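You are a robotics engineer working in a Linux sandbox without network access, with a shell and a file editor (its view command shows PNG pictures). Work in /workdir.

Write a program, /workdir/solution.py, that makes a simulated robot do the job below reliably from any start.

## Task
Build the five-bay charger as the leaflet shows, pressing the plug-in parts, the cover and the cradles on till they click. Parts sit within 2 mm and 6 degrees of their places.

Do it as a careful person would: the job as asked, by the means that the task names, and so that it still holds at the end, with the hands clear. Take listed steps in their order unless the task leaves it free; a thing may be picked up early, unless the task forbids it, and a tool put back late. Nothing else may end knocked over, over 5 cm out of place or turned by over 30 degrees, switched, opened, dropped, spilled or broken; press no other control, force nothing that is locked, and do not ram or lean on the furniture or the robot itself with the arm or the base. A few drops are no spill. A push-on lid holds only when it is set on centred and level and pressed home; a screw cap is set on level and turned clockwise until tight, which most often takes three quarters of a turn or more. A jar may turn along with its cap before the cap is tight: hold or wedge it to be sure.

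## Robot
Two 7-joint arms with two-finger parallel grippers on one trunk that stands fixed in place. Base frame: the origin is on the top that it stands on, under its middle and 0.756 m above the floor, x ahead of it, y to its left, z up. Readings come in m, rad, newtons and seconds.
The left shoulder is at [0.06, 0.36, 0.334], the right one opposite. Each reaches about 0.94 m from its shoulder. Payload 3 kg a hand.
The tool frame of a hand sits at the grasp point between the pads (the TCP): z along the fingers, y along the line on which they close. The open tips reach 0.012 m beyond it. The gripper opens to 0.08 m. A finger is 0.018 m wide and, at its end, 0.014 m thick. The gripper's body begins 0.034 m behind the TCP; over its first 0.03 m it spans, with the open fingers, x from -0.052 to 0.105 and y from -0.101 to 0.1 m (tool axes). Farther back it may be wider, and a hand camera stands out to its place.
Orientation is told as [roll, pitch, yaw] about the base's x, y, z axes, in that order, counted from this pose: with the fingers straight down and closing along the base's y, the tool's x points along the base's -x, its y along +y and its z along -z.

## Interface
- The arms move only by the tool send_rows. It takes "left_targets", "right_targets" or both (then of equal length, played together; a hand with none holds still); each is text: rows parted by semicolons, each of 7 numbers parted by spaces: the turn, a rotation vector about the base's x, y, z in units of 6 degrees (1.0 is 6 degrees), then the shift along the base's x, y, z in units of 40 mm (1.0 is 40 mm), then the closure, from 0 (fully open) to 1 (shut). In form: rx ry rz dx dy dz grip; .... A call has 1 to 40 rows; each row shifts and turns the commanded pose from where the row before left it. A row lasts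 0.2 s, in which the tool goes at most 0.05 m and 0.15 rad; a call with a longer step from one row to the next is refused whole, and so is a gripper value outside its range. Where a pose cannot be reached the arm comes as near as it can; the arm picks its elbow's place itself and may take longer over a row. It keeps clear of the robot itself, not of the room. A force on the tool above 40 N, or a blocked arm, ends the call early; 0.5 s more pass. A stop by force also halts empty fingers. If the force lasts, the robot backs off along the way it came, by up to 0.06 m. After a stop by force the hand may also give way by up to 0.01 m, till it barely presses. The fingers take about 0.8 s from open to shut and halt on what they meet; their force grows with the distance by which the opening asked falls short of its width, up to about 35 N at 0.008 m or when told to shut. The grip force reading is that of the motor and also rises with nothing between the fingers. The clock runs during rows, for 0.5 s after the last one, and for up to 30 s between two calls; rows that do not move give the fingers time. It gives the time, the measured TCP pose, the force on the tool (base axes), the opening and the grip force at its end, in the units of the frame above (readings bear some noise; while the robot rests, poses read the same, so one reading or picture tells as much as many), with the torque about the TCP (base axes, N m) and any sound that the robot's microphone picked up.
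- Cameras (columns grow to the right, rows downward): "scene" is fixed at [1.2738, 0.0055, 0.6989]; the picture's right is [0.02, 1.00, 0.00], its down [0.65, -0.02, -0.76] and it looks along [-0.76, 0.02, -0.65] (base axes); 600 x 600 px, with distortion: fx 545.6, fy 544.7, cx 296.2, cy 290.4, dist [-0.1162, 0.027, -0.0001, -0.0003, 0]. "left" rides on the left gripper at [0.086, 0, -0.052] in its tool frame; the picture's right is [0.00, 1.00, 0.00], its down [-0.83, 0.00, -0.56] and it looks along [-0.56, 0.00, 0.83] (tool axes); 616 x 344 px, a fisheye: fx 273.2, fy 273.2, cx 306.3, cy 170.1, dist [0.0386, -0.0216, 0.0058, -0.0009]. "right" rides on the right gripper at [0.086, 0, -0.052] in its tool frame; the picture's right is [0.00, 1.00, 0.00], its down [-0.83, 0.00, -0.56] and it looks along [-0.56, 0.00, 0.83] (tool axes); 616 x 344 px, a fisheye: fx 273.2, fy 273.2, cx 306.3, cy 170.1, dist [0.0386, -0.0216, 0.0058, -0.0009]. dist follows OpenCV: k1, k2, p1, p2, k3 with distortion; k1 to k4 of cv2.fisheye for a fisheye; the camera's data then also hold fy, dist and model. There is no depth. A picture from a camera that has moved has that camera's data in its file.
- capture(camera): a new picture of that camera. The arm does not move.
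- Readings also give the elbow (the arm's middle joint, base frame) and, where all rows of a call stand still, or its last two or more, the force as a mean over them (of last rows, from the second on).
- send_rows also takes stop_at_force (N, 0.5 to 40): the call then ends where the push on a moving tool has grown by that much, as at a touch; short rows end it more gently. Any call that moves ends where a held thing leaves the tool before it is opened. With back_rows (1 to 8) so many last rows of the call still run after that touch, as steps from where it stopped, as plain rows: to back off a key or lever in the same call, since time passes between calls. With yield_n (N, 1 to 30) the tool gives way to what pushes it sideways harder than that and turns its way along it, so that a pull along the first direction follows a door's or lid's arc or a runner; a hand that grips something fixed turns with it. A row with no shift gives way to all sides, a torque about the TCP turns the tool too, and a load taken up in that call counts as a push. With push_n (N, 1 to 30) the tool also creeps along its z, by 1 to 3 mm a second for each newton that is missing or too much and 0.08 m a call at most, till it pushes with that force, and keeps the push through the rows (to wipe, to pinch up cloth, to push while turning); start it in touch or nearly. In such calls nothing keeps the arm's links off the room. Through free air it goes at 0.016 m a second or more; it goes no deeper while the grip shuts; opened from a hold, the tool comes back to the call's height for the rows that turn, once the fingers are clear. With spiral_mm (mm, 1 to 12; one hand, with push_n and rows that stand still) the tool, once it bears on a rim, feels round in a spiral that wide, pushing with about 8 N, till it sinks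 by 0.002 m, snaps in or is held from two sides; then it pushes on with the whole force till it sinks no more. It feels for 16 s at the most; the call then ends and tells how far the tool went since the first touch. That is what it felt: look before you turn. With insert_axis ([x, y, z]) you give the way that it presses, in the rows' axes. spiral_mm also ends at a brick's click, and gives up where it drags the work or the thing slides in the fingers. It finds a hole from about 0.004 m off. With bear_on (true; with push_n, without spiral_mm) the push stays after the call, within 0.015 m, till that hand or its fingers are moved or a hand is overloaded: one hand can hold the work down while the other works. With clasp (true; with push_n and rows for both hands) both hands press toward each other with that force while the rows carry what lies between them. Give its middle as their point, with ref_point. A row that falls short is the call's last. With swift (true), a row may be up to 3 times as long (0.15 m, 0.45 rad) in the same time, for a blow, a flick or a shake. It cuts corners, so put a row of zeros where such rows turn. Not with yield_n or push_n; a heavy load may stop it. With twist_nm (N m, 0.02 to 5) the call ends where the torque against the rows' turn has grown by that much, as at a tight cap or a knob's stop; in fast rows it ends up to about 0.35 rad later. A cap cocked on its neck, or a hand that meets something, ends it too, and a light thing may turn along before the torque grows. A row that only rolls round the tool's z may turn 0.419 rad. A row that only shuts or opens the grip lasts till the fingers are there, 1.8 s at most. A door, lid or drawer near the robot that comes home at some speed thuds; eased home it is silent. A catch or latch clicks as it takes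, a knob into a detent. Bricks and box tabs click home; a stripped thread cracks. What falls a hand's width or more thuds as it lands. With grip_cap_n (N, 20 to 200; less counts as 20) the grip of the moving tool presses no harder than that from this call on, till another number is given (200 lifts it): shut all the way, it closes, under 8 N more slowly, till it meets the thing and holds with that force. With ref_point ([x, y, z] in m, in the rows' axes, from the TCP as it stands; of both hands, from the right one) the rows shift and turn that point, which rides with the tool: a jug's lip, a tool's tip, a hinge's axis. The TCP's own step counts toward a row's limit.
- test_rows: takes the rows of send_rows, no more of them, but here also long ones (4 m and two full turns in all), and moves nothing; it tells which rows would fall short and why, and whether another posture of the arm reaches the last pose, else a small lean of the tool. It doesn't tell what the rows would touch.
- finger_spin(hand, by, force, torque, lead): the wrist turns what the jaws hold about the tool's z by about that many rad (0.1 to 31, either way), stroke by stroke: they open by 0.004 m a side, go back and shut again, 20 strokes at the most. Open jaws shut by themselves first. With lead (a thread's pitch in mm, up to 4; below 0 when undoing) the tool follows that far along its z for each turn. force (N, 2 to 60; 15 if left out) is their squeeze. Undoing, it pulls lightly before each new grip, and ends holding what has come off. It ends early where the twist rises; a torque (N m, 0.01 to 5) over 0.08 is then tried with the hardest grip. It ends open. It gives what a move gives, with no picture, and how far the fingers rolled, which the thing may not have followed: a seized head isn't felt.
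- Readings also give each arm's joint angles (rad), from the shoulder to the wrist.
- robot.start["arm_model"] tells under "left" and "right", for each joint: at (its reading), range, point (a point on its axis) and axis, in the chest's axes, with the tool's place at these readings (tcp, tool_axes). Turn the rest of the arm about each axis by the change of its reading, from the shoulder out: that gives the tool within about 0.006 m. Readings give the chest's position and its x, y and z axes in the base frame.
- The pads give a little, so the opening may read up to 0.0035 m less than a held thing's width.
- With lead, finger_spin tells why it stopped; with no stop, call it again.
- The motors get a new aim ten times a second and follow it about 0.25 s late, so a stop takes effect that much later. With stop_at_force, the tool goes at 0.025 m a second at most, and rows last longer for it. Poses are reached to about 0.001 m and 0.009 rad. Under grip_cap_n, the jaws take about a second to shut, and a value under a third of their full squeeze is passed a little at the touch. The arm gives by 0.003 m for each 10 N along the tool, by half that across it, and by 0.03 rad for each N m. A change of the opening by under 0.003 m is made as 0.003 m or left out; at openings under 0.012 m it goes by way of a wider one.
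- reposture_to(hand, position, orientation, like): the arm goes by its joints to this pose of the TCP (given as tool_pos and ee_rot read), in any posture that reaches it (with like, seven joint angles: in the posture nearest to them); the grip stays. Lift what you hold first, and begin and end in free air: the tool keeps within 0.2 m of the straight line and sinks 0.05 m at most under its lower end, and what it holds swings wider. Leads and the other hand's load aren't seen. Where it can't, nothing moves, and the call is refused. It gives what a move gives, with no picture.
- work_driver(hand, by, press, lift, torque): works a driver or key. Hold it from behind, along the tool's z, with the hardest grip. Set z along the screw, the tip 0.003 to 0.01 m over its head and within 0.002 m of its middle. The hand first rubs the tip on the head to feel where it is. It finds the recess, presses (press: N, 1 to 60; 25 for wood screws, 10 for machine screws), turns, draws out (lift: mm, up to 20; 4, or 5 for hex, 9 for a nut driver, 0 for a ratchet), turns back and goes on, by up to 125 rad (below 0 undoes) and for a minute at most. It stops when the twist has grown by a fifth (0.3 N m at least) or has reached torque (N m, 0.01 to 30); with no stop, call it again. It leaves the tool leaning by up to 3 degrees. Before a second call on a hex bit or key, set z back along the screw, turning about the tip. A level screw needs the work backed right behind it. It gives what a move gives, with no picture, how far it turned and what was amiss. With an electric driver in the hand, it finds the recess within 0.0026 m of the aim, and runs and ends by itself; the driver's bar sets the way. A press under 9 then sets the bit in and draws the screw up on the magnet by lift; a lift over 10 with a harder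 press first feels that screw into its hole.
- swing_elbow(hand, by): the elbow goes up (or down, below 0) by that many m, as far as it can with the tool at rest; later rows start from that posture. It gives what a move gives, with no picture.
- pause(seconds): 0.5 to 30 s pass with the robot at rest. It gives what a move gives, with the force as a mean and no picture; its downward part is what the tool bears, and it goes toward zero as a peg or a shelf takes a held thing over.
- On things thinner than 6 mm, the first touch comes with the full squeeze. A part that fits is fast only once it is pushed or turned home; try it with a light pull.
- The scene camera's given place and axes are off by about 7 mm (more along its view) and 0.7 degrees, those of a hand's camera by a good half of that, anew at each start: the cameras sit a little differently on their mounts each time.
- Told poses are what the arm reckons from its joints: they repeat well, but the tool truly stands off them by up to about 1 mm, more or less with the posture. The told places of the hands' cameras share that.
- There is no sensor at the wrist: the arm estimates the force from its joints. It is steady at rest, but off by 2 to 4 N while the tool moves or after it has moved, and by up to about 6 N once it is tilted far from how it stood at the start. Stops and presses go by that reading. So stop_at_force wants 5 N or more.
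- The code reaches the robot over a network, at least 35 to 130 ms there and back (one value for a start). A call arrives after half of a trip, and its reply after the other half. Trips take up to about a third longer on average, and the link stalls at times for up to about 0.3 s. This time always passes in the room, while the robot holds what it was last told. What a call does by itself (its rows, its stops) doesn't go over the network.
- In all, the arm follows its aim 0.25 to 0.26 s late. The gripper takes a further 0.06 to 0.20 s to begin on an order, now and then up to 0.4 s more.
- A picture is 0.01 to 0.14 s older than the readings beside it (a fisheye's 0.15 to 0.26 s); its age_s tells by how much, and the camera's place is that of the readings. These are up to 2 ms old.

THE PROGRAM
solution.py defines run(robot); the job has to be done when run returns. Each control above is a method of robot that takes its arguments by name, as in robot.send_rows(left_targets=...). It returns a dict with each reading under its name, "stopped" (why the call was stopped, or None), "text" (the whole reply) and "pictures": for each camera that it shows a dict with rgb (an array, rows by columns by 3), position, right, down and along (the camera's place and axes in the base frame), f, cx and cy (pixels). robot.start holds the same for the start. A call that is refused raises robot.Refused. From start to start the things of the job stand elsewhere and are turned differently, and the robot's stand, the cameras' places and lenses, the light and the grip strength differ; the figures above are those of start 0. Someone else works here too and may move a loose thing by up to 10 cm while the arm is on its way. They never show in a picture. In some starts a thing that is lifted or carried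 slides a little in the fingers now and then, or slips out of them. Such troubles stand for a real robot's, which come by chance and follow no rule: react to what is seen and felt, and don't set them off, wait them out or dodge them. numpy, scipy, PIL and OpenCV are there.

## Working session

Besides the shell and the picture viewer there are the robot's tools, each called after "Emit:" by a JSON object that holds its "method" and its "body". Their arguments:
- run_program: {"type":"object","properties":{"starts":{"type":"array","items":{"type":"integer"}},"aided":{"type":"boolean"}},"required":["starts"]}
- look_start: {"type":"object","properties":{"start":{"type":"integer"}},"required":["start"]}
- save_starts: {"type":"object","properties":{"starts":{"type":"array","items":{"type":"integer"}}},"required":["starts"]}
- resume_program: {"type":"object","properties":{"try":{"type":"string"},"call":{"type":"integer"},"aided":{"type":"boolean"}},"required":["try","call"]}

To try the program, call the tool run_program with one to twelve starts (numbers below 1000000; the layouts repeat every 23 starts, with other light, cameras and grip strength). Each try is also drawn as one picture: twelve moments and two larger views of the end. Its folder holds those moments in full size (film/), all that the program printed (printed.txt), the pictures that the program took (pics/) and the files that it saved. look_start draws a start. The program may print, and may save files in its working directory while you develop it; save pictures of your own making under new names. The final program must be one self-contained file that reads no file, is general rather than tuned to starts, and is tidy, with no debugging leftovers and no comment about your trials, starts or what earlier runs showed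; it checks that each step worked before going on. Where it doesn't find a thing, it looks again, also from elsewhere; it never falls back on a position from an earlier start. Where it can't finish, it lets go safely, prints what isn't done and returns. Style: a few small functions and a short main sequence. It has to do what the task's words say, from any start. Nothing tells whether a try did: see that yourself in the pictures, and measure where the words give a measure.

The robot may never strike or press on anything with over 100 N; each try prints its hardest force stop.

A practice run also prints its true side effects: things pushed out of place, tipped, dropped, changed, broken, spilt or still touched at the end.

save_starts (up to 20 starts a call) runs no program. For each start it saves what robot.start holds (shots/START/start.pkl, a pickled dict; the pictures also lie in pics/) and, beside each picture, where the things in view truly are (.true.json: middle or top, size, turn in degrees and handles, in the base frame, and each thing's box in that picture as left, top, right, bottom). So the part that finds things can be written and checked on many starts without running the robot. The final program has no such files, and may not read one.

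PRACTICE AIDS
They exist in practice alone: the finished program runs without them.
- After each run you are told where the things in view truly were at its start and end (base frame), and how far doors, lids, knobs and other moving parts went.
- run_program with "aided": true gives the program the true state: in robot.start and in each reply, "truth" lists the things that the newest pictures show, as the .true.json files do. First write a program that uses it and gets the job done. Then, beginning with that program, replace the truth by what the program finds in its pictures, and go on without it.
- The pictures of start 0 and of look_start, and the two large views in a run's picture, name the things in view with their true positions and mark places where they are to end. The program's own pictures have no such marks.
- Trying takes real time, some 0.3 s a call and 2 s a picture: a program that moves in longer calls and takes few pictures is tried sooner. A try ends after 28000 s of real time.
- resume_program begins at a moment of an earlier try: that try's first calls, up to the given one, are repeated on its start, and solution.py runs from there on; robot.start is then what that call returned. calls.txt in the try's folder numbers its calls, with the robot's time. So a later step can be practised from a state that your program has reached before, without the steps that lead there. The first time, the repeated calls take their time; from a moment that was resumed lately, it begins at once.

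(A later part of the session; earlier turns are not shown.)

```bash
cd /workdir; cat src/60_bench.py src/70_planning.py
```

```text
# ---------------------------------------------------------------- moving and looking about the bench

DOWN = pose(turn=Y * np.pi)


class Bench:
    """The arms and what they know of their surroundings, all kept in the kit's frame."""

    def __init__(self, robot):
        self.robot, self.arms = robot, [Arm(robot, "left"), Arm(robot, "right")]
        self.kit, self.landmarks = np.eye(4), [Thing(shape, np.eye(4)) for shape in LANDMARKS]
        self.workers, self.room, self.loose, self.built = [], [], [], []

    def things(self, but=None):
        return [thing for thing in self.landmarks + self.built + self.loose if thing is not but]

    def host(self, part):
        return next(thing for thing in self.things() if thing.shape is part.host)

    def free_seats(self, part):
        return [seat for seat in part.seats if not any(thing.pose is seat for thing in self.built)]

    def missing(self, part):
        return len(self.free_seats(part)) - sum(thing.shape is part for thing in self.loose)

    def tool(self, arm):
        return inv(self.kit) @ arm.tool

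    def clearance(self, arm, joints, riders, things):
        """For each posture, the least gap between the things and the arm or what rides on its tool."""
        things, body = things + self.room, apply(inv(self.kit), arm.body(joints))
        return np.minimum(room_for(riders, inv(self.kit) @ arm.tools(joints), things, 15),
                          (gaps(body, things, 80) - BALLS[:, 4]).min(1))

    def route(self, arm, joints):
        """Postures that lead to the given one, lifted as far as it takes to keep clear of everything."""
        ends, riders = np.array([arm.joints, joints]), WRIST + fingers(arm.opening) + arm.load
        things = self.things() + [thing for other in self.arms if other is not arm
                                  for thing in placed(self.tool(other), WRIST + fingers(other.opening))]
        margin = np.clip(self.clearance(arm, ends, riders, things).min() - 1, 0.1, 14)
        lifted = [[arm.solve(raised(arm.tools(end[None])[0], lift)[None], end)[0][0] for end in ends]
                  for lift in (40, 90, 160, 260)]
        for way in [[]] + lifted + [[lifted[-1][0], arm.parked, lifted[-1][1]]]:
            path = np.concatenate([np.linspace(a, b, int(abs(b - a) @ (30, 30, 20, 20, 10, 10, 8)) + 2)
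                                   for a, b in zip([arm.joints] + way, way + [joints])])
            if self.clearance(arm, path, riders, things).min() > margin:
                return way + [joints]
        raise Trouble(f"there is no clear way for the {arm.side} arm")

    def travel(self, arm, joints):
        """Take an arm to a posture, with the other one parked."""
        if abs(arm.joints - joints).max() < 0.1 and joints is arm.parked:
            return
        for other in self.arms:
            if other is not arm and joints is not arm.parked:
                self.travel(other, other.parked)
        for posture in self.route(arm, joints):
            if not arm.swing(posture):
                raise Trouble(arm.reply["stopped"])

    def reach(self, arm, tool):
        self.travel(arm, arm.solve((self.kit @ tool)[None])[0][0])

    def snap(self, arm):
        """A picture from an arm's camera, placed where the arm reckons it to be."""
        picture = self.robot.capture(camera=arm.side)["pictures"][arm.side]
        return View(picture, self.tool(arm) @ arm.mount, placed(inv(arm.mount), fingers(arm.opening, FINGER) + WRIST[:1]))

    def vantage(self, target, height, arms):
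        """An arm, and three postures from which its camera sees the target from about that high."""
        spots = np.array([(-0.6, -0.5, 1), (-0.25, 0, 1), (-0.6, 0.5, 1)])
        choices = list(itertools.product(np.arange(12) * 30 * DEG, (0, 0.4, 0.8), (0, 25, 60)))
        tools = np.array([pose(target, Z * heading) @ DOWN @ pose(turn=Y * tilt) @ pose(-MOUNT[:3, 3] - spot * (height + more))
                          for heading, tilt, more in choices for spot in spots])
        options = []
        for arm in arms:
            joints, strain = arm.solve(self.kit @ tools)
            for (_, tilt, more), trio, strains in zip(choices, joints.reshape(-1, 3, 7), strain.reshape(-1, 3)):
                effort = abs(np.diff(np.r_[[arm.joints], trio], axis=0)).max(1).sum()
                options.append((strains.max() + tilt + more / 30 + 0.3 * effort + 3 * self.arms.index(arm), arm, trio))
        for cost, arm, trio in sorted(options, key=lambda option: option[0]):
            if cost < np.inf and self.clearance(arm, trio, WRIST + fingers(80), self.things()).min() > 14:
                return arm, trio
        raise Trouble("no camera can be brought to look there")

    def look(self, arm):
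        """A picture placed by the landmarks in it, which also tells where the kit stands now."""
        view = self.snap(arm)
        anchor(view, self.landmarks, spread(0.12, 0.5), self.things() + placed(self.tool(arm), arm.load))
        here = pose(view.eye)
        self.kit = levelled(arm.tool @ arm.mount @ inv(view.pose) @ here) @ inv(here)
        return view

    def views(self, target, height):
        arm, trio = self.vantage(np.array(target, float), height, self.workers)
        views = []
        for joints in trio:
            self.travel(arm, joints)
            arm.grip(80)
            views.append(self.look(arm))
        return views


def find_bench(bench):
    """Park the arms, and find the kit and what stands about it."""
    for arm in bench.arms:
        arm.move(raised(arm.tool, 420 - arm.tool[2, 3]), 40)
        arm.swing(arm.parked)
    for camera in ("scene", "right", "left", "scene"):
        picture = bench.robot.capture(camera=camera)["pictures"][camera]
        score, kit = find_kit(View(picture, told_pose(picture)))
        view = View(picture, inv(kit) @ told_pose(picture))
        sure, leaflet = find_leaflet(view)
        if min(score, sure) > 0.45:
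            bench.kit = levelled(kit)
            bench.room = [leaflet, Thing(TABLE, np.eye(4)), Thing(OUT_OF_BOUNDS, np.eye(4)), Thing(POLE, inv(bench.kit))]
            return view
    raise Trouble("the kit is nowhere to be seen")


def calibrate(bench):
    """Measure the camera's mount on each arm that reaches the base, the nearer arm first."""
    bench.workers = []
    for arm in sorted(bench.arms, key=lambda arm: norm(arm.pivots[0] - bench.kit[:3, 3])):
        try:
            views, tools = [], []
            for target, height in (((0, 40, 0), 230), ((0, -10, 0), 130)):
                for joints in bench.vantage(np.array(target), height, [arm])[1]:
                    bench.travel(arm, joints)
                    arm.grip(80)
                    views.append(bench.snap(arm))
                    tools.append(arm.tool)
        except Trouble:
            continue
        mount, kit, misfit = find_mount(views, tools, bench.kit)
        note("cal", arm.side, misfit, offset(MOUNT, mount), offset(bench.kit, kit))
        if misfit < 2:
            arm.mount, bench.kit = mount, bench.kit if bench.workers else kit
            bench.workers.append(arm)
    if not bench.workers:
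        raise Trouble("neither hand's camera finds the base")


def survey(bench, overview, height=230):
    """Find all the parts that are not built in yet."""
    views = [overview]
    for spot in ((0, 40, 0), (-240, 130, 0), (-240, -30, 0), (240, -30, 0), (240, 130, 0)):
        with contextlib.suppress(Trouble):
            views += bench.views(spot, height)
    cells, bench.loose = grid(np.arange(-440, 440, 2), np.arange(-180, 260, 2)), []
    for part in (BOARD, COVER, CRADLE, INLET, BLOCK, BAR, MODULE):
        bench.loose += find_parts(part, bench.missing(part), cells, views, bench.things())
    note("survey", *[(t.shape.name, t.middle.round(), round(t.merit, 2)) for t in bench.loose])


def inspect(bench, part, spot, span, height):
    """Look about a spot, and replace what is known of such parts there by what is seen. Returns those."""
    views = bench.views(spot, height)
    guesses = [thing for thing in bench.loose if thing.shape is part and abs(thing.middle - spot)[:2].max() <= span]
    bench.loose = [thing for thing in bench.loose if thing not in guesses]
    cells = grid(*(spot[:2, None] + np.arange(-span, span + 1, 2)))
    found = find_parts(part, max(bench.missing(part), 1), cells, views, bench.things(), guesses)
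    bench.loose += found
    note("inspect", part.name, spot, span, *[(t.middle.round(1), round(t.merit, 2)) for t in found])
    return found


# ---------------------------------------------------------------- planning grasps

SHIFTS = np.array([(x, 0, z) for x in np.arange(-9, 9.1, 1.5) for z in np.arange(-16, -1.9, 1)])
TAKING, LEAVING = 8, 4  # how much wider than a part the fingers stand


@functools.cache
def grasps_of(part):
    """Tool poses on a part, by turn and shift, the width gripped for each turn, and how poor each hold is."""
    pad = np.array([(x, 0, z) for x in np.arange(-7.75, 8, 0.5) for z in np.arange(-5.25, 12, 0.5)])
    grasps, widths, touch, costs = [], [], [], []
    for (limits,), axes, cost in part.handles:
        for axis, angle, flip in itertools.product(axes, range(0, 360, 10), (0, np.pi)):
            turn = pose(np.mean(limits, 1), np.c_[np.cross(axis, np.roll(axis, 1)), axis, np.roll(axis, 1)]) \
                @ pose(turn=Y * angle * DEG) @ pose(turn=Z * flip)
            grasps.append(turn @ [pose(shift) for shift in SHIFTS])
            widths.append(np.ptp(limits, axis=1) @ axis)
            touch.append((distance(np.array([limits]), apply(turn, pad + SHIFTS[:, None])) < 0).mean(1))
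            clear = room_for(fingers(widths[-1] + 6), grasps[-1], [Thing(part, np.eye(4))], 2) > 1.4
            costs.append(np.where(clear, cost + 0.04 * abs(SHIFTS[:, 0]), np.inf))
    return np.array(grasps), np.array(widths), 2 * np.sqrt(np.max(touch) / np.maximum(touch, 1e-9)) + costs


def cramp(part, frame, things, spare, shunned=()):
    """For each grasp of a part in this pose, the cost of its tilt and of its nearness to things."""
    grasps, widths, poor = grasps_of(part)
    costs, tools = np.full(poor.shape, np.inf), frame @ grasps
    for width in set(widths):
        chosen = (widths[:, None] == width) & (tools[..., 2, 2] < -0.55) & (poor < 1.5 * poor.min(1, keepdims=True) + 6)
        room = np.min([room_for(fingers(width - 2) + fingers(width + spare), tools[chosen], things, 2.5),
                       room_for(WRIST, tools[chosen], things, 5.5) - 3,
                       room_for(WRIST, tools[chosen], shunned, 10.5) - 8], 0)
        costs[chosen] = np.where(room > 0.5, 0.6 * (2.5 - room) ** 2 + 2 * (1 + tools[chosen, 2, 2]), np.inf)
    return costs


def effort(bench, part, frames, things):
    """For each pose of a part, arm and grasp, the strain on the arm; infinite where the hand comes near the things."""
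    tools = frames[:, None] @ grasps_of(part)[0][:, len(SHIFTS) // 2]
    costs = np.full((len(frames), len(bench.workers), tools.shape[1]), np.inf)
    clear = tools[..., 2, 2] < -0.55
    clear[clear] = room_for(WRIST + fingers(40), tools[clear], things, 9) > 8
    for n, arm in enumerate(bench.workers if clear.any() else ()):
        joints, strain = arm.solve(bench.kit @ raised(tools[clear], 15))
        costs[:, n][clear] = np.where(bench.clearance(arm, joints, WRIST, things) > 12, strain + n, np.inf)
    return costs


def free_spots(bench, thing):
    """A few places on the tray, well apart, with room to set the thing down."""
    cells = grid(np.arange(-300, 301, 20), np.arange(-40, 181, 20)).reshape(-1, 3)
    room = gaps(cells + 4 * Z, [other for other in bench.things(thing) if other.shape is not TRAY], 70)
    score = room - 0.1 * abs(norm(apply(bench.kit, cells) - bench.workers[0].pivots[0], axis=1) - 600)
    spots = []
    while len(spots) < 3 and room[score.argmax()] > thing.shape.radius + 15:
        spots.append(cells[score.argmax()])
        score[norm(cells - spots[-1], axis=1) < 130] -= 100
    return spots


def stations(bench, thing, seats):
    """The thing's own pose, the seats and poses to rest it in, with the cost of each arm, grasp and shift there."""
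    part, things, spots = thing.shape, bench.things(thing), free_spots(bench, thing)
    loose = [Thing(other.shape.solid, other.pose) for other in bench.loose if other is not thing]
    frames = [thing.pose] + seats + [pose((x, y, 8)) @ twin for x, y in NESTS for twin in part.twins
                                     if part.host is BOARD and gaps(np.array([(x, y, 10)]), loose, 15)[0] > 14]
    cramps = [cramp(part, frame, things + bench.room, LEAVING if 0 < n <= len(seats) else TAKING, loose)
              for n, frame in enumerate(frames)]
    efforts = [effort(bench, part, np.array(frames), [])]
    for up in part.rests if spots else ():
        rests = [lying(part, up, heading * DEG) for heading in range(0, 360, 30)]
        rests = [pose(spot - Z * apply(rest, part.hull)[:, 2].min()) @ rest for spot in spots for rest in rests]
        frames += rests
        cramps += [cramp(part, rests[0], [Thing(TRAY, np.eye(4))], TAKING)] * len(rests)
        efforts.append(effort(bench, part, np.array(rests), loose + [other for other in things if other.shape is not TRAY]))
    return frames, (np.array(cramps)[:, None] + np.concatenate(efforts)[..., None]).astype(np.float32)


def plan(bench, thing, setbacks):
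    """The first move of the easiest way into a free seat, setting the part down to grip it anew where need be.

    A part may be set down one step askew, from where it settles flat.
    Returns the arm, its pose on the part, the width gripped, and the pose that the part goes to.
    """
    part = thing.shape
    grasps, widths, poor = grasps_of(part)
    seats = [seat @ twin for seat in bench.free_seats(part) for twin in part.twins]
    frames, costs = stations(bench, thing, seats)
    costs += np.random.default_rng(setbacks).random((*costs.shape[:3], 1)) * min(0.4 * setbacks, 2)
    neighbours = np.array([np.roll(np.arange(len(grasps)).reshape(-1, 36, 2), step, 1).ravel() for step in (0, -1, 1)])
    landings = costs[:, :, neighbours] + np.float32([0, 1, 1])[:, None, None]
    landings[0] = landings[:1 + len(seats), :, 1:] = np.inf
    landing, to_go = landings.min(2), np.full(len(frames), np.inf, np.float32)
    to_go[1:1 + len(seats)] = 0
    for _ in range(6):
        onward = landing + to_go[:, None, None, None]
        totals = costs + np.float32(onward.min(0) + poor + 2)
        to_go = np.minimum(to_go, totals.min((1, 2, 3)))
    if to_go[0] == np.inf:
        raise Trouble(f"there is no way to grip the {part.name}")
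    arm, turn, shift = np.unravel_index(totals[0].argmin(), totals[0].shape)
    station = onward[:, arm, turn, shift].argmin()
    goal, step = frames[station], landings[station, arm, :, turn, shift].argmin()
    if step:
        foot = pose((*apply(goal, part.middle)[:2], apply(goal, part.hull)[:, 2].min() + 3))
        tip = pose(turn=offset(*goal @ grasps[neighbours[[0, step], turn], shift])[:3])
        goal = raised(foot @ tip @ inv(foot) @ goal, 1)
    note("plan", to_go[0], bench.workers[arm].side, widths[turn], SHIFTS[shift], "tilt", [round(np.arccos(-(f @ grasps[turn, shift])[2, 2] * 0.99999) / DEG) for f in (thing.pose, goal)], goal[:3, 3], goal[2, :3])
    return bench.workers[arm], grasps[turn, shift], widths[turn], goal
```

```bash
cd /workdir; cat src/80_skills.py; cat dev/x1.py dev/rec.py dev/n.sh dev/build.sh
```

```text
# ---------------------------------------------------------------- handling a part

def hover(tool, height):
    """The tool drawn up in the plane of its pads."""
    return pose(unit(Z - tool[:3, 1] * tool[2, 1]) * height) @ tool


def locate(bench, part, near):
    """The loose part of this kind that lies nearest to a spot, measured from close by."""
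    for search in range(4):
        if bench.missing(part) > 0:
            with contextlib.suppress(Trouble):
                inspect(bench, part, near, 130, 200)
        if bench.missing(part) > 0:
            survey(bench, find_bench(bench), 210 - 20 * search)
        known = [thing.middle for thing in bench.loose if thing.shape is part]
        if known:
            near = min(known, key=lambda middle: norm(middle - near))
            found = inspect(bench, part, near, 16, 190 if part in (BOARD, COVER) else 110)
            if found:
                return found[0]
    raise Trouble(f"no loose {part.name} is to be seen")


def pick(bench, arm, thing, grasp, width):
    part, others, arm.width = thing.shape, bench.things(thing), width
    arm.grip(arm.width + TAKING)
    bench.reach(arm, hover(thing.pose @ grasp, 25))
    view = bench.look(arm)
    seen, _ = fit([(view, thing)], thing.pose, spread(0.5, 0.5), others)
    note("last look", o6(thing.pose, seen), merit(Thing(part, seen), [view], others), thing.merit)
    if merit(Thing(part, seen), [view], others) < 0.3:
        raise Trouble(f"the {part.name} no longer lies where it was")
    if not arm.move(bench.kit @ seen @ grasp, 4, stop_at_force=8):
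        raise Trouble(f"the fingers met something beside the {part.name}")
    arm.grip(0)
    miss = offset(inv(grasp), inv(bench.tool(arm)) @ seen)
    note("gripped", arm.width, arm.opening, miss[3:], arm.force)
    if not -4 < arm.opening - arm.width < 1:
        raise Trouble(f"the fingers missed the {part.name}")
    arm.load, arm.source = [Thing(part, nudged(inv(grasp), miss * (0, 1, 0, 1, 0, 1)))], seen
    bench.loose.remove(thing)
    arm.move(raised(arm.tool, 30), 6)


def check_load(bench, arm, view):
    """Measure anew how the part sits in the fingers."""
    tool = view.pose @ inv(arm.mount)
    thing, = placed(tool, arm.load)
    middle = tool @ pose(8 * Z)
    sight = unit(thing.middle - view.eye)
    axes = np.c_[np.cross(tool[:3, 1], sight), tool[:3, 1], sight]
    seen, _ = fit([(view, thing)], middle, spread((0.3, 3, 0.3), (1, 0.3, 0.1), axes), bench.things())
    thing.pose = seen @ inv(middle) @ thing.pose
    note("load", o6(inv(tool) @ middle, inv(tool) @ seen), merit(thing, [view], bench.things()), arm.opening, truth_gap(bench, thing))
    arm.load = placed(inv(tool), [thing])


def release(bench, arm):
    """Let go and lift the hand clear."""
    bench.loose += placed(bench.tool(arm), arm.load)
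    arm.load = []
    arm.grip(max(arm.width, arm.opening) + LEAVING)
    arm.move(hover(arm.tool, 35), 7)


def set_down(bench, arm, rest):
    bench.reach(arm, raised(rest, 25) @ inv(arm.load[0].pose))
    check_load(bench, arm, bench.look(arm))
    arm.move(bench.kit @ raised(rest, 0.5) @ inv(arm.load[0].pose), 2, stop_at_force=7)


def on_host(bench, part, view, held=()):
    """Place a view by what the part goes into alone, since that has some play."""
    anchor(view, [bench.host(part)], spread((0.12, 0.12, 0.5), (1, 1, 0.3)), bench.things() + list(held))
    return view


def line_up(bench, arm, seat):
    """Bring the part just over its seat. Returns the pose of the tool at which it will be home."""
    part = arm.load[0].shape
    bench.reach(arm, raised(seat, part.depth + 15) @ inv(arm.load[0].pose))
    for slack in (0.5, 0.5, 0.6, 0.8, 1.0):
        view = on_host(bench, part, bench.look(arm), placed(bench.tool(arm), arm.load))
        check_load(bench, arm, view)
        miss = offset(view.pose @ inv(arm.mount) @ arm.load[0].pose, raised(seat, part.depth + 3))
        home = arm.tool @ arm.mount @ inv(view.pose) @ seat @ inv(arm.load[0].pose)
        note("line", miss * np.r_[[1 / DEG] * 3, 1, 1, 1])
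        if max(norm(miss[3:5]), abs(miss[2]) * part.radius, abs(miss[5]) / 3) < slack:
            break
        arm.move(raised(home, part.depth + 3), 4, stop_at_force=8)
    return home


def press_home(bench, arm, seat):
    """Lower the part into its seat, feeling round for the way in if it catches, and press it till it clicks."""
    part = arm.load[0].shape
    home = line_up(bench, arm, seat)
    arm.heard = ""
    arm.move(raised(arm.tool, (home - arm.tool)[2, 3] - 1), 0.8, stop_at_force=10)
    note("down", o6(home, arm.tool), arm.force)
    if (arm.tool - home)[2, 3] > part.depth - 1.5:
        arm.push(12, 5, spiral_mm=3)
        note("spiral", o6(home, arm.tool), arm.force)
    if (arm.tool - home)[2, 3] > part.depth - 1.5:
        raise Trouble(f"the {part.name} does not go into its seat")
    for _ in range(2):
        arm.push(30 if part.snaps else 10, 12)
        note("push", o6(home, arm.tool), arm.force, arm.heard)
        if "snap" in arm.heard or not part.snaps:
            break


def sits_right(bench, thing, seat):
    """Whether pictures from close by show the part in its seat."""
    part = thing.shape
    thing.pose = seat
    views = [on_host(bench, part, view) for view in bench.views(thing.middle, 190 if part in (BOARD, COVER) else 110)]
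    seen = settle(part, seat, views, bench.things(thing), True)
    thing.pose, miss = seen.pose, offset(seat @ pose(part.middle), seen.pose @ pose(part.middle))
    note("SEATED", part.name, miss * np.r_[[1 / DEG] * 3, 1, 1, 1], seen.merit)
    return seen.merit > 0.35 and norm(miss[:3]) < 5 * DEG and norm(miss[3:]) < 1.8


def recover(bench):
    """Put back what is held, and lift the hands clear."""
    for arm in bench.workers:
        with contextlib.suppress(Trouble):
            if arm.load:
                arm.move(raised(arm.tool, 20), 5)
                set_down(bench, arm, arm.source)
        with contextlib.suppress(Trouble):
            if arm.load:
                arm.move(raised(arm.tool, -bench.tool(arm)[2, 3]), 1, stop_at_force=6)
        with contextlib.suppress(Trouble):
            if bench.tool(arm)[2, 3] < 90:
                release(bench, arm)


def build_in(bench, part):
    """Bring one more part of this kind into a seat."""
    near, setbacks = np.zeros(3), 0
    for _ in range(16):
        try:
            thing = locate(bench, part, near)
            near = thing.middle
            arm, grasp, width, goal = plan(bench, thing, setbacks)
            pick(bench, arm, thing, grasp, width)
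            near = goal[:3, 3]
            seats = [seat for seat in part.seats if np.allclose(near, seat[:3, 3])]
            (press_home if seats else set_down)(bench, arm, goal)
            release(bench, arm)
            if seats:
                if not sits_right(bench, bench.loose[-1], goal) or (part.snaps and "snap" not in arm.heard):
                    raise Trouble(f"the {part.name} is not home")
                bench.built.append(Thing(bench.loose.pop().shape, seats[0]))
                return
        except Trouble as trouble:
            note("TROUBLE", trouble)
            setbacks += 1
            recover(bench)
            if setbacks > 3:
                break
    raise Trouble(f"a {part.name} could not be built in")


def run(robot):
    bench, steps = Bench(robot), (INLET, BAR, BOARD, MODULE, BLOCK, COVER, CRADLE)
    try:
        overview = find_bench(bench)
        calibrate(bench)
        survey(bench, overview)
        for part in steps:
            while bench.free_seats(part):
                build_in(bench, part)
        print("The charger is built.")
    except Trouble as trouble:
        left = [f"{len(bench.free_seats(part))} {part.name}" for part in steps if bench.free_seats(part)]
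        print(f"Stopped, as {trouble}. Not built in: {', '.join(left)}.")
    for arm in bench.workers:
        with contextlib.suppress(Trouble):
            bench.travel(arm, arm.parked)

np.set_printoptions(suppress=True,linewidth=250,precision=2)
import pickle,time
_NOTES=open('notes.txt','w');_LOG=[]
def note(*a): print('[%d]'%(len(_LOG)-1),*[np.round(x,2) if isinstance(x,(float,np.ndarray)) else x for x in a],file=_NOTES,flush=True)
def o6(a,b):
    e=offset(a,b);e[:3]/=DEG;return e
def kit_truth(T):
    b=[t for t in T if 'board' in t['name']][0];return pose(np.array(b['centre'])*1000,Z*b['yaw']*DEG)@pose((0,-93,-12.3))
def extra(r): return [l for l in r['text'].split('\n') if not l.startswith(('left_','right_','chest','clock','left joints','right joints'))]
def truth_gap(bench,thing):
    T=[t for t in _LOG[-1][2].get('truth',[]) if thing.shape.name.split()[-1] in t['name']]
    if not T: return ''
    d,t=min([(apply(inv(bench.kit),np.array(t['centre'])*1000)-thing.middle,t) for t in T],key=lambda o:norm(o[0]))
    dt=t['tilt']-np.arccos(np.clip(thing.pose[2,2],-1,1))/DEG
    return ('!!T' if norm(d)>2 or abs(dt)>3 else 'T')+str(d.round(1))+' %.0f'%dt

class _Rec:
    def __init__(s,r): s._r=r; s.start=r.start; s.Refused=r.Refused; _LOG.append(('start',{},r.start))
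    def __getattr__(s,n):
        f=getattr(s._r,n)
        def g(**k):
            try: o=f(**k)
            except s.Refused as e: note('REFUSED',n,str(e)); _LOG.append((n,k,{'refused':str(e)})); raise
            _LOG.append((n,k,{**o,'pictures':{c:{**p,'rgb':cv2.imencode('.png',p['rgb'])[1]} for c,p in o.get('pictures',{}).items()}}))
            if n!='capture' and extra(o): note('TEXT',extra(o),{k:v for k,v in o.items() if not k.startswith(('left','right','chest','clock','text','truth','pictures'))})
            return o
        return g
_VIEWS={}
_snap=Bench.snap
def _snap2(b,arm):
    v=_snap(b,arm);f=lambda L:[(t.shape.name,t.pose) for t in L]
    _VIEWS[len(_LOG)-1]=dict(pose=v.pose,side=arm.side,mount=arm.mount,opening=arm.opening,kit=b.kit,tool=arm.tool,load=f(arm.load),loose=f(b.loose),built=f(b.built),room=f(b.room),marks=f(b.landmarks),workers=[a.side for a in b.workers]);return v
Bench.snap=_snap2
_run=run
def run(robot):
    r=_Rec(robot);t=time.time()
    try: _run(r)
    finally: note('time',time.time()-t,time.process_time());pickle.dump((_LOG,_VIEWS),open('log.pkl','wb'))
# n.sh run from to : compact notes
sed 's/array(//g; s/np.float64(//g; s/)//g; s/  */ /g; s/\[ /[/g; s/ \]/]/g; s/\. / /g; s/\([ \[-]\)0\./\1./g' runs/$1*/notes.txt | awk -F'[][]' -v a=${2:-0} -v b=${3:-99999} '$2>=a && $2<=b' | grep -v survey | cut -c1-${4:-330}
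#!/bin/bash
# build.sh [extra files]: solution.py = src + extras
cd /workdir; cat src/*.py "$@" > solution.py; python3 -m py_compile solution.py && wc -l solution.py
```

```bash
cd /workdir; bash dev/n.sh 012_start2 0 99999 220 | head -150
```

```text
[17] cal left .67 [-.01 -.01 -0 .96 1.46 -2.56] [0 0 -0 -5.63 2.16 -3.19]
[30] cal right .69 [-0 .01 -.01 -2.11 1.37 .27] [0 0 -0 .06 .09 -.26]
[67] inspect power inlet [-294.69 102.22 7.19] 16 ([-294.8, 103.3, 7.4], .72
[67] plan 4.665639 left 14.0 [0 0 -7.] tilt [0, 0] [120.9 0 5.] [0 0 1.]
[70] last look [.24 .19 -.05 .25 -.25 -.37] .8 .72
[72] gripped 14.0 13.1 [.04 .07 -.91] [-.6 -1.5 1.7]
[77] load [.02 .04 -.02 .65 -.11 .98] .72 13.1 T[-.2 -1.3 -.9] -0
[77] line [-.17 -.17 .15 -.82 -1.29 -10.94]
[79] load [.04 .07 -.02 0 -.01 .03] .67 13.1 T[.2 -1 -1.] -0
[79] line [-.15 -.26 .11 .39 -.2 -.65]
[80] down [-.19 -.1 .4 .13 -.19 .35] [-.7 1.2 5.4]
[81] push [-.19 -.1 .17 .43 -.39 .25] [-4 1.2 10.] 
[90] SEATED power inlet [-.12 .96 .52 -.05 -.54 -.15] .64
[96] inspect ballast bar [-214.4 186.95 4.93] 16 ([-214.2, 187.1, 4.7], .75
[96] plan 6.3613076 left 16.0 [0 0 -12.] tilt [0, 0] [50 0 2.5] [0 0 1.]
[101] last look [.22 .13 .1 .65 -.11 .23] .76 .75
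[103] gripped 16.0 15.4 [.75 .05 -.71] [-.4 -2 .8]
[108] load [-0 .05 -.11 -.15 -.07 -.2] .68 15.4 T[-.2 -.5 -1.4] -0
[108] line [-.03 -.24 -.31 -.57 -.83 -12.69]
[110] load [-0 -.02 .02 -.01 .01 -.01] .66 15.4 T[-.6 -.2 -.8] -0
[110] line [.1 .32 .24 -.98 .28 .41]
[112] load [-.01 -0 -0 -0 -0 .01] .67 15.4 T[-.1 -.1 -.7] -0
[112] line [-.02 -.27 -.34 .98 .03 .59]
[114] load [-.01 0 -.01 -.01 0 .] .69 15.4 T[-.9 .2 -.3] -0
[114] line [-.01 -.19 .13 -1.47 -.93 -.09]
[116] load [-0 -0 -.01 -0 -0 .] .69 15.4 T[-1.2 .4 -.3] -0
[116] line [.08 .29 .21 -.43 .52 -.1]
[117] TEXT ["stopped in row 9 (left hand: the force on the tool changed by as much as was asked; the commanded pose now lies on the row's line, as far along as the tool got"] {'stopped': "stopped in row 9 (left hand: the
[117] down [.18 -.24 -.21 .71 -.25 3.] [-1.4 .7 .6]
[118] TEXT ['the left tool went since the first touch: [-.002, .0011, -.0024]', 'stopped in row 5 (left hand: it sank and bears again, or is held from two sides; the commanded pose is now the measured one'] {'stopped': '
[118] spiral [.06 -.29 .02 -1.29 1.05 .7] [-1 -.3 2.1]
[119] push [.08 -.46 .02 .21 .55 .6] [-2.9 .1 8.8] 
[128] SEATED ballast bar [-.28 -.02 -.02 -.07 -.09 .52] .79
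[134] inspect ballast bar [248.31 161.08 4.87] 16 ([248 , 160.9, 5.2], .78
[134] plan 5.891659 left 16.0 [0 0 -12.] tilt [0, 0] [-50 0 2.5] [0 0 1.]
[137] last look [-.04 -.02 .15 -.09 .4 -.25] .63 .78
[139] gripped 16.0 15.4 [.68 .12 .6] [-1.2 -1 2.]
[144] load [.04 -.42 -.15 -.19 -.09 -.26] .67 15.4 T[-.7 .3 -.4] -1
[144] line [.09 .59 -.1 -1.19 2.21 -12.08]
[146] load [0 .06 .01 .02 .03 .02] .69 15.4 T[-.4 -.2 -.3] 1
[146] line [-.15 .01 -.08 -.3 -.34 -.14]
[147] down [.2 -.04 .08 .06 .4 .54] [-2.1 -1.3 4.]
[148] push [-.07 -.11 .08 .36 0 .34] [-3.2 -1.4 10.] 
[157] SEATED ballast bar [-.17 -.13 .19 -.13 -.19 .53] .79
[163] inspect circuit board [.1 93.13 12.01] 16 ([.1, 93.3, 12.], .67
[163] plan 4.256381 left 14.6 [0 0 -10.] tilt [1, 0] [0 0 13.] [0 0 1.]
[166] last look [.26 -.07 .02 -.43 -.09 -.01] .48 .67
[168] gripped 14.6 13.8 [.55 -.05 .49] [-1.7 -.7 2.]
[169] TROUBLE the circuit board slipped out of the fingers
[178] inspect circuit board [.07 93.29 11.98] 130 ([-.7, 93.3, 11.9], .68
[184] inspect circuit board [-.68 93.34 11.89] 16 ([-.6, 93.4, 12.], .65
[184] plan 4.383959 left 14.6 [0 0 -10.] tilt [1, 0] [0 0 13.] [0 0 1.]
[187] last look [.24 -.1 .08 -.23 -.25 .11] .5 .65
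[189] gripped 14.6 13.8 [-.01 .68 .35] [-1 -1 .7]
[192] load [-.09 .53 .01 .11 -.06 .06] .44 13.8 T[-.5 -1 -1.] -0
[192] line [-.3 .09 -.22 -.89 -.18 -12.51]
[194] load [-.06 .88 -.03 -.01 -.02 -.06] .42 13.8 T[-.1 -.9 -1.] -1
[194] line [-1.25 .08 -.2 -.25 -.53 .28]
[196] load [-.02 -1.96 .03 -.01 -.04 -.05] .38 13.8 T[-.6 -.9 -1.3] -1
[196] line [2 -.15 .37 .23 .85 -.37]
[198] load [.01 1.63 -.03 .02 .02 .01] .43 13.8 T[.2 -.5 -.5] -1
[198] line [-1.78 .24 -.36 .82 -.52 .59]
[200] load [0 -.95 .02 .01 -0 .01] .41 13.8 T[-.3 -0 -1.2] -0
[200] line [1.03 -.07 .27 -.88 .13 -1.13]
[201] down [-.63 -.67 -.27 1.26 .31 .73] [-3.2 .3 5.5]
[202] push [-.63 -.67 -.27 1.46 .21 .63] [-4.2 .5 9.6] 
[211] SEATED circuit board [.01 .06 -.08 .57 -.21 .21] .62
[217] inspect controller module [336.46 78.17 7.] 16 ([335.9, 78 , 7.], .71
[217] plan 4.3660645 left 22.0 [0 0 -8.] tilt [0, 0] [-23 -11 21.6] [0 0 1.]
[220] last look [.01 .22 -.03 .73 .22 -.36] .6 .71
[222] gripped 22.0 21.1 [1.23 -.46 .58] [-3.1 -2 1.5]
[225] TEXT ['stopped (left hand: the held thing left the tool; the commanded pose is now the measured one'] {'stopped': 'stopped (left hand: the held thing left the tool; the commanded pose is now the measured one', 'sto
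[225] TROUBLE the controller module slipped out of the fingers
[232] inspect controller module [-23 -11 21.6] 130
[273] inspect controller module [70.44 155.99 10.97] 16
[279] inspect controller module [70.44 155.99 10.97] 130 ([76 , 155.3, 10.], .48
[285] inspect controller module [75.96 155.29 10.] 16
[291] inspect controller module [75.96 155.29 10.] 130 ([75.7, 155.5, 11.], .48
[297] inspect controller module [75.67 155.51 10.97] 16
[303] inspect controller module [75.67 155.51 10.97] 130 ([61.2, 153.4, 7.], .48
[309] inspect controller module [61.18 153.37 7.01] 16
[309] TROUBLE no loose controller module is to be seen
[316] inspect controller module [-23 -11 21.6] 130 ([106.8, 32.2, 14.6], .51
[322] inspect controller module [106.78 32.24 14.61] 16
[328] inspect controller module [106.78 32.24 14.61] 130 ([224.6, 47.8, 13.9], .49
[334] inspect controller module [224.65 47.81 13.91] 16
[340] inspect controller module [224.65 47.81 13.91] 130 ([272 , 27.8, 7.], .7
[346] inspect controller module [271.98 27.85 7.03] 16 ([272.1, 27.9, 6.9], .63
[346] plan 12.691214 left 22.0 [6 0 -13.] tilt [50, 40] [-23 -11 21.6] [0 0 1.]
[351] last look [.04 -.02 -.03 -.07 -.11 -.01] .71 .63
[353] gripped 22.0 20.8 [-.41 -.43 .1] [-1.7 .2 2.9]
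[358] load [.03 1.85 -.03 .44 .07 .57] .54 20.8 T[.4 -1.1 -.1] -1
[358] line [2.16 .04 -.18 .73 -1.67 -10.27]
[360] load [.04 1.01 -.03 0 .01 -.] .5 20.8 T[.2 .9 -.5] 0
[360] line [.8 -.1 -.14 .02 .56 -.19]
[362] load [.04 .4 -.03 -.04 -.04 -.05] .49 20.8 T[.7 .9 .6] 1
[362] line [.51 .17 .24 -.32 .06 .02]
[363] TEXT ["stopped in row 13 (left hand: the force on the tool changed by as much as was asked; the commanded pose now lies on the row's line, as far along as the tool got"] {'stopped': "stopped in row 13 (left hand: t
[363] down [-.15 -.39 -.21 .72 -.52 3.3] [-1.3 -.5 .6]
[364] push [-.01 -.29 -.13 2.22 -1.72 .7] [-7 3.3 28.7] 
[365] push [-.08 -.38 -.25 2.22 -1.72 .7] [-7.4 3.4 28.7] 
[374] SEATED controller module [8.76 1.89 .82 .15 -1.05 2.71] .63
[374] TROUBLE the controller module is not home
[381] inspect controller module [-22.85 -12.05 25.31] 16 ([-22 , -12.7, 25.3], .54
[381] plan 4.9169216 left 22.0 [0 0 -8.] tilt [15, 10] [-23 -11 21.6] [0 0 1.]
[384] last look [.02 -.12 -.22 -.47 -.14 .16] .56 .54
[386] gripped 22.0 21.1 [.88 .48 -.72] [-2 -.1 1.]
[389] load [-.1 1.28 .08 .26 .03 .37] .67 21.1 !!T[-.5 .2 -.5] 5
[389] line [-1.45 -.08 .63 -.41 -.97 -11.82]
[391] load [-.09 .3 .07 -.02 0 -.02] .65 21.1 !!T[-.4 -.7 .1] 4
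[391] line [-.19 -.05 -.53 -.3 -.37 .47]
[392] down [.1 .02 .39 .85 .17 2.83] [-2.9 -.9 10.]
[393] TEXT ['heard: snap'] {'stopped': None, 'heard': 'snap'}
[393] push [.08 -.18 .49 1.75 -.23 -1.87] [-8 3.2 29.7] snap
[402] SEATED controller module [.77 1.32 .43 .23 -.04 .64] .66
[408] inspect contact block [178.44 -50.96 5.98] 16 ([178.4, -50.1, 6.1], .61
[408] plan 7.757609 left 14.0 [3 0 -14.] tilt [50, 40] [-92 6 21.6] [0 0 1.]
[413] last look [.09 -.05 .01 -.09 .07 .01] .73 .61
[415] gripped 14.0 12.8 [-.01 -.44 .34] [-.4 -.8 2.7]
[420] load [-.03 1.76 .02 -.32 .01 -.43] .54 12.8 T[1.4 .6 .7] -2
[420] line [2.04 -.07 -.26 1.43 -.4 -11.36]
[422] load [-.03 .41 .02 -.03 .01 -.05] .57 12.8 T[1 .2 -.3] 2
[422] line [-.02 .18 -.22 .15 1 -1.12]
[424] load [-.02 .27 .02 0 -.04 -.01] .54 12.8 T[.7 .7 -.1] 1
[424] line [.24 -.46 .27 -.4 .08 .13]
[425] down [-.51 .1 -.27 .88 -.18 1.42] [-.1 .2 7.1]
[426] TEXT ['heard: snap'] {'stopped': None, 'heard': 'snap'}
[426] push [-.3 .3 -.31 2.18 -1.28 -2.48] [-6.8 3 30.7] snap
[435] SEATED contact block [.63 -.7 -.19 .16 .01 .35] .69
[441] inspect contact block [171.23 -140.54 -2.93] 16 ([171.1, -136.1, -2.9], .73
[441] plan 12.456738 left 14.0 [0 0 -9.] tilt [0, 0] [196.92 185.33 6.] [0 1 .]
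[444] last look [.07 -.07 .13 -.08 .07 -.01] .62 .73
[446] gripped 14.0 13.1 [.63 -.07 -.32] [.7 -1.9 2.5]
[451] load [-.02 .84 .04 -.23 .05 -.33] .66 13.1 T[.7 -1 -.9] -1
[461] inspect contact block [199.17 179.7 6.04] 16 ([199.1, 179.9, 6.1], .68
[461] plan 7.9530654 left 14.0 [3 0 -14.] tilt [50, 40] [46 6 21.6] [0 0 1.]
[466] last look [-.03 .12 .09 1.4 .23 .09] .55 .68
[468] gripped 14.0 12.8 [.23 -.31 -.29] [-1.5 1.7 1.]
[473] load [-.03 1.92 .02 -.1 -.01 -.14] .55 12.8 T[0 -1.3 -.5] -2
[473] line [2.05 -.12 .05 1.45 -1.19 -10.97]
[475] load [-.01 .82 .01 -.02 .03 -.04] .6 12.8 T[-0 -.5 -.6] 1
[475] line [.53 -.08 .01 -.21 .79 .05]
[477] load [.01 -.3 -0 0 -.02 -.01] .57 12.8 T[.5 -.4 -.3] 3
[477] line [-.32 .04 .01 -.12 .8 -.5]
[479] load [-.01 .37 .01 .01 .03 -.] .6 12.8 T[1 .5 .2] 1
[479] line [.61 -.08 -.01 .57 -.26 -.32]
[480] down [-.44 -.43 .12 .03 -.19 1.74] [-2.3 -.4 6.5]
[481] TEXT ['heard: snap'] {'stopped': None, 'heard': 'snap'}
[481] push [-.12 -.17 -.01 .93 -.39 -.86] [-7.8 2.5 31.4] snap
[490] SEATED contact block [-.81 -.42 -.07 .39 .05 .44] .71
```

```bash
cd /workdir; cat dev/lg.py dev/plan2.py
```

```text
exec(open('/workdir/dev/dv.py').read())
I=np.eye(4);SH={x.name:x for x in (*LANDMARKS,*NAMES.values(),LEAFLET,TABLE,OUT_OF_BOUNDS,POLE)}
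class Log:
    def __init__(s,run): s.dir=glob.glob(f'/workdir/runs/{run}'+('' if '_' in run else '*'))[0];s.L,s.V=pickle.load(open(s.dir+'/log.pkl','rb'))
    def pic(s,i): p=list(s.L[i][2]['pictures'].values())[0];return {**p,'rgb':cv2.imdecode(p['rgb'],1)}
    def th(s,i,*ks): return [Thing(SH[n],f) for k in ks for n,f in s.V[i][k]]
    def things(s,i): return s.th(i,'marks','built','loose')
    def held(s,i,v): return placed(v.pose@inv(s.V[i]['mount']),s.th(i,'load'))
    def view(s,i,anch=True):
        d=s.V[i];v=View(s.pic(i),d['pose'],gripper(inv(d['mount']),d['opening']))
        if anch: T=s.things(i);anchor(v,T[:3],spread(.12,.5),T+s.held(i,v))
        return v
    def last(s,i,n=3): return [k for k in s.V if k<=i][-n:]
    def views(s,i,n=3): return [s.view(k) for k in s.last(i,n)]
    def truth(s,i,name=''):
        K=s.V[s.last(i,1)[0]]['kit']
        return [(t['name'].split()[-1],apply(inv(K),np.array(t['centre'])*1000).round(1),round(t['yaw']-np.arctan2(K[1,0],K[0,0])/DEG),t['tilt']) for t in s.L[i][2].get('truth',[]) if name in t['name']]
    def bench(s,i):
        class R: start=s.L[0][2];Refused=KeyError
        k=s.last(i,1)[0];b=Bench(R);d=s.V[k];b.kit=d['kit'];b.loose,b.built,b.room,b.landmarks=[s.th(k,x) for x in('loose','built','room','marks')]
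        b.workers=[b.arms[x=='right'] for x in d['workers']]
        r=[l[2] for l in s.L[:i+1] if 'left_tool_pos' in l[2]][-1]
        for a in b.arms: a.read({**r,'stopped':None})
        return b
def sheet(ims,n=3,f='v/a.png'):
    ims=list(ims);ims+=[ims[0]*0]*(-len(ims)%n);cv2.imwrite('/workdir/'+f,np.vstack([np.hstack(ims[i:i+n]) for i in range(0,len(ims),n)]))
# plans for all layouts from truth (level poses only), leaflet at its nearest
exec(open('/workdir/dev/dv.py').read());I=np.eye(4)
PARTS=(INLET,BAR,BOARD,MODULE,BLOCK,COVER,CRADLE);N=[]
def note(*a): N.append(a)
_st=stations
def stations(*a):
    global FR
    FR=_st(*a);return FR
for s in map(int,sys.argv[1:]):
    F=Fake(s);b=Bench(F);T=truth_of(s);b.kit=K=kit_truth(T);b.workers=sorted(b.arms,key=lambda a:norm(a.pivots[0]-b.kit[:3,3]))
    p=F.start['pictures']['scene'];k=find_kit(View(p,told_pose(p)))[1];sc,lf=find_leaflet(View(p,inv(k)@told_pose(p)))
    b.room=[lf,Thing(TABLE,I),Thing(OUT_OF_BOUNDS,I),Thing(POLE,inv(b.kit))]
    for t in T:
        p=NAMES[t['name'].split()[-1]];c=apply(inv(K),np.array(t['centre'])*1000);f=lying(p,Z if t['tilt']<45 else Y if t['tilt']<135 else -Z,t['yaw']*DEG-np.arctan2(K[1,0],K[0,0]))
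        if p.radius<100: c[2]=max(c[2],(0 if c[2]-(p.high-p.low).min()/2>-4 else -9)-apply(f,p.hull)[:,2].min())
        b.loose.append(Thing(p,pose(c)@f))
    if s in SETS: b.loose=[Thing([p for p in PARTS if p.name==n][0],f) for n,f in pickle.load(open(f'/workdir/dev/found{s}.pkl','rb'))]
    t=time.time();print('==',s,b.workers[0].side,end='')
    for part in PARTS:
        print(' ',part.name[-6:],end=' ')
        for th in sorted([t for t in b.loose if t.shape is part],key=lambda t:norm(t.middle)):
            o=''
            for k in range(6):
                try: a,g,w,goal=plan(b,th,0);seat=min(part.seats,key=lambda x:norm(goal[:3,3]-x[:3,3]))
                except Trouble as e: o+='FAIL%s'%th.middle.round();seat=b.free_seats(part)[0];break
                n=N[-1];o+=('%.0f'%n[1] if k==0 else '')+a.side[0];th.pose=goal
                if norm(goal[:3,3]-seat[:3,3])<1: break
                th.pose=min(FR[0][1:],key=lambda f:norm(offset(f,goal)*(9,9,9,1,1,1)));o+='N'*int(th.pose[2,3]==8)
            print(o,end=' ');th.pose=seat;b.loose.remove(th);b.built.append(th)
    print(' %.0fs'%(time.time()-t),flush=True)
```

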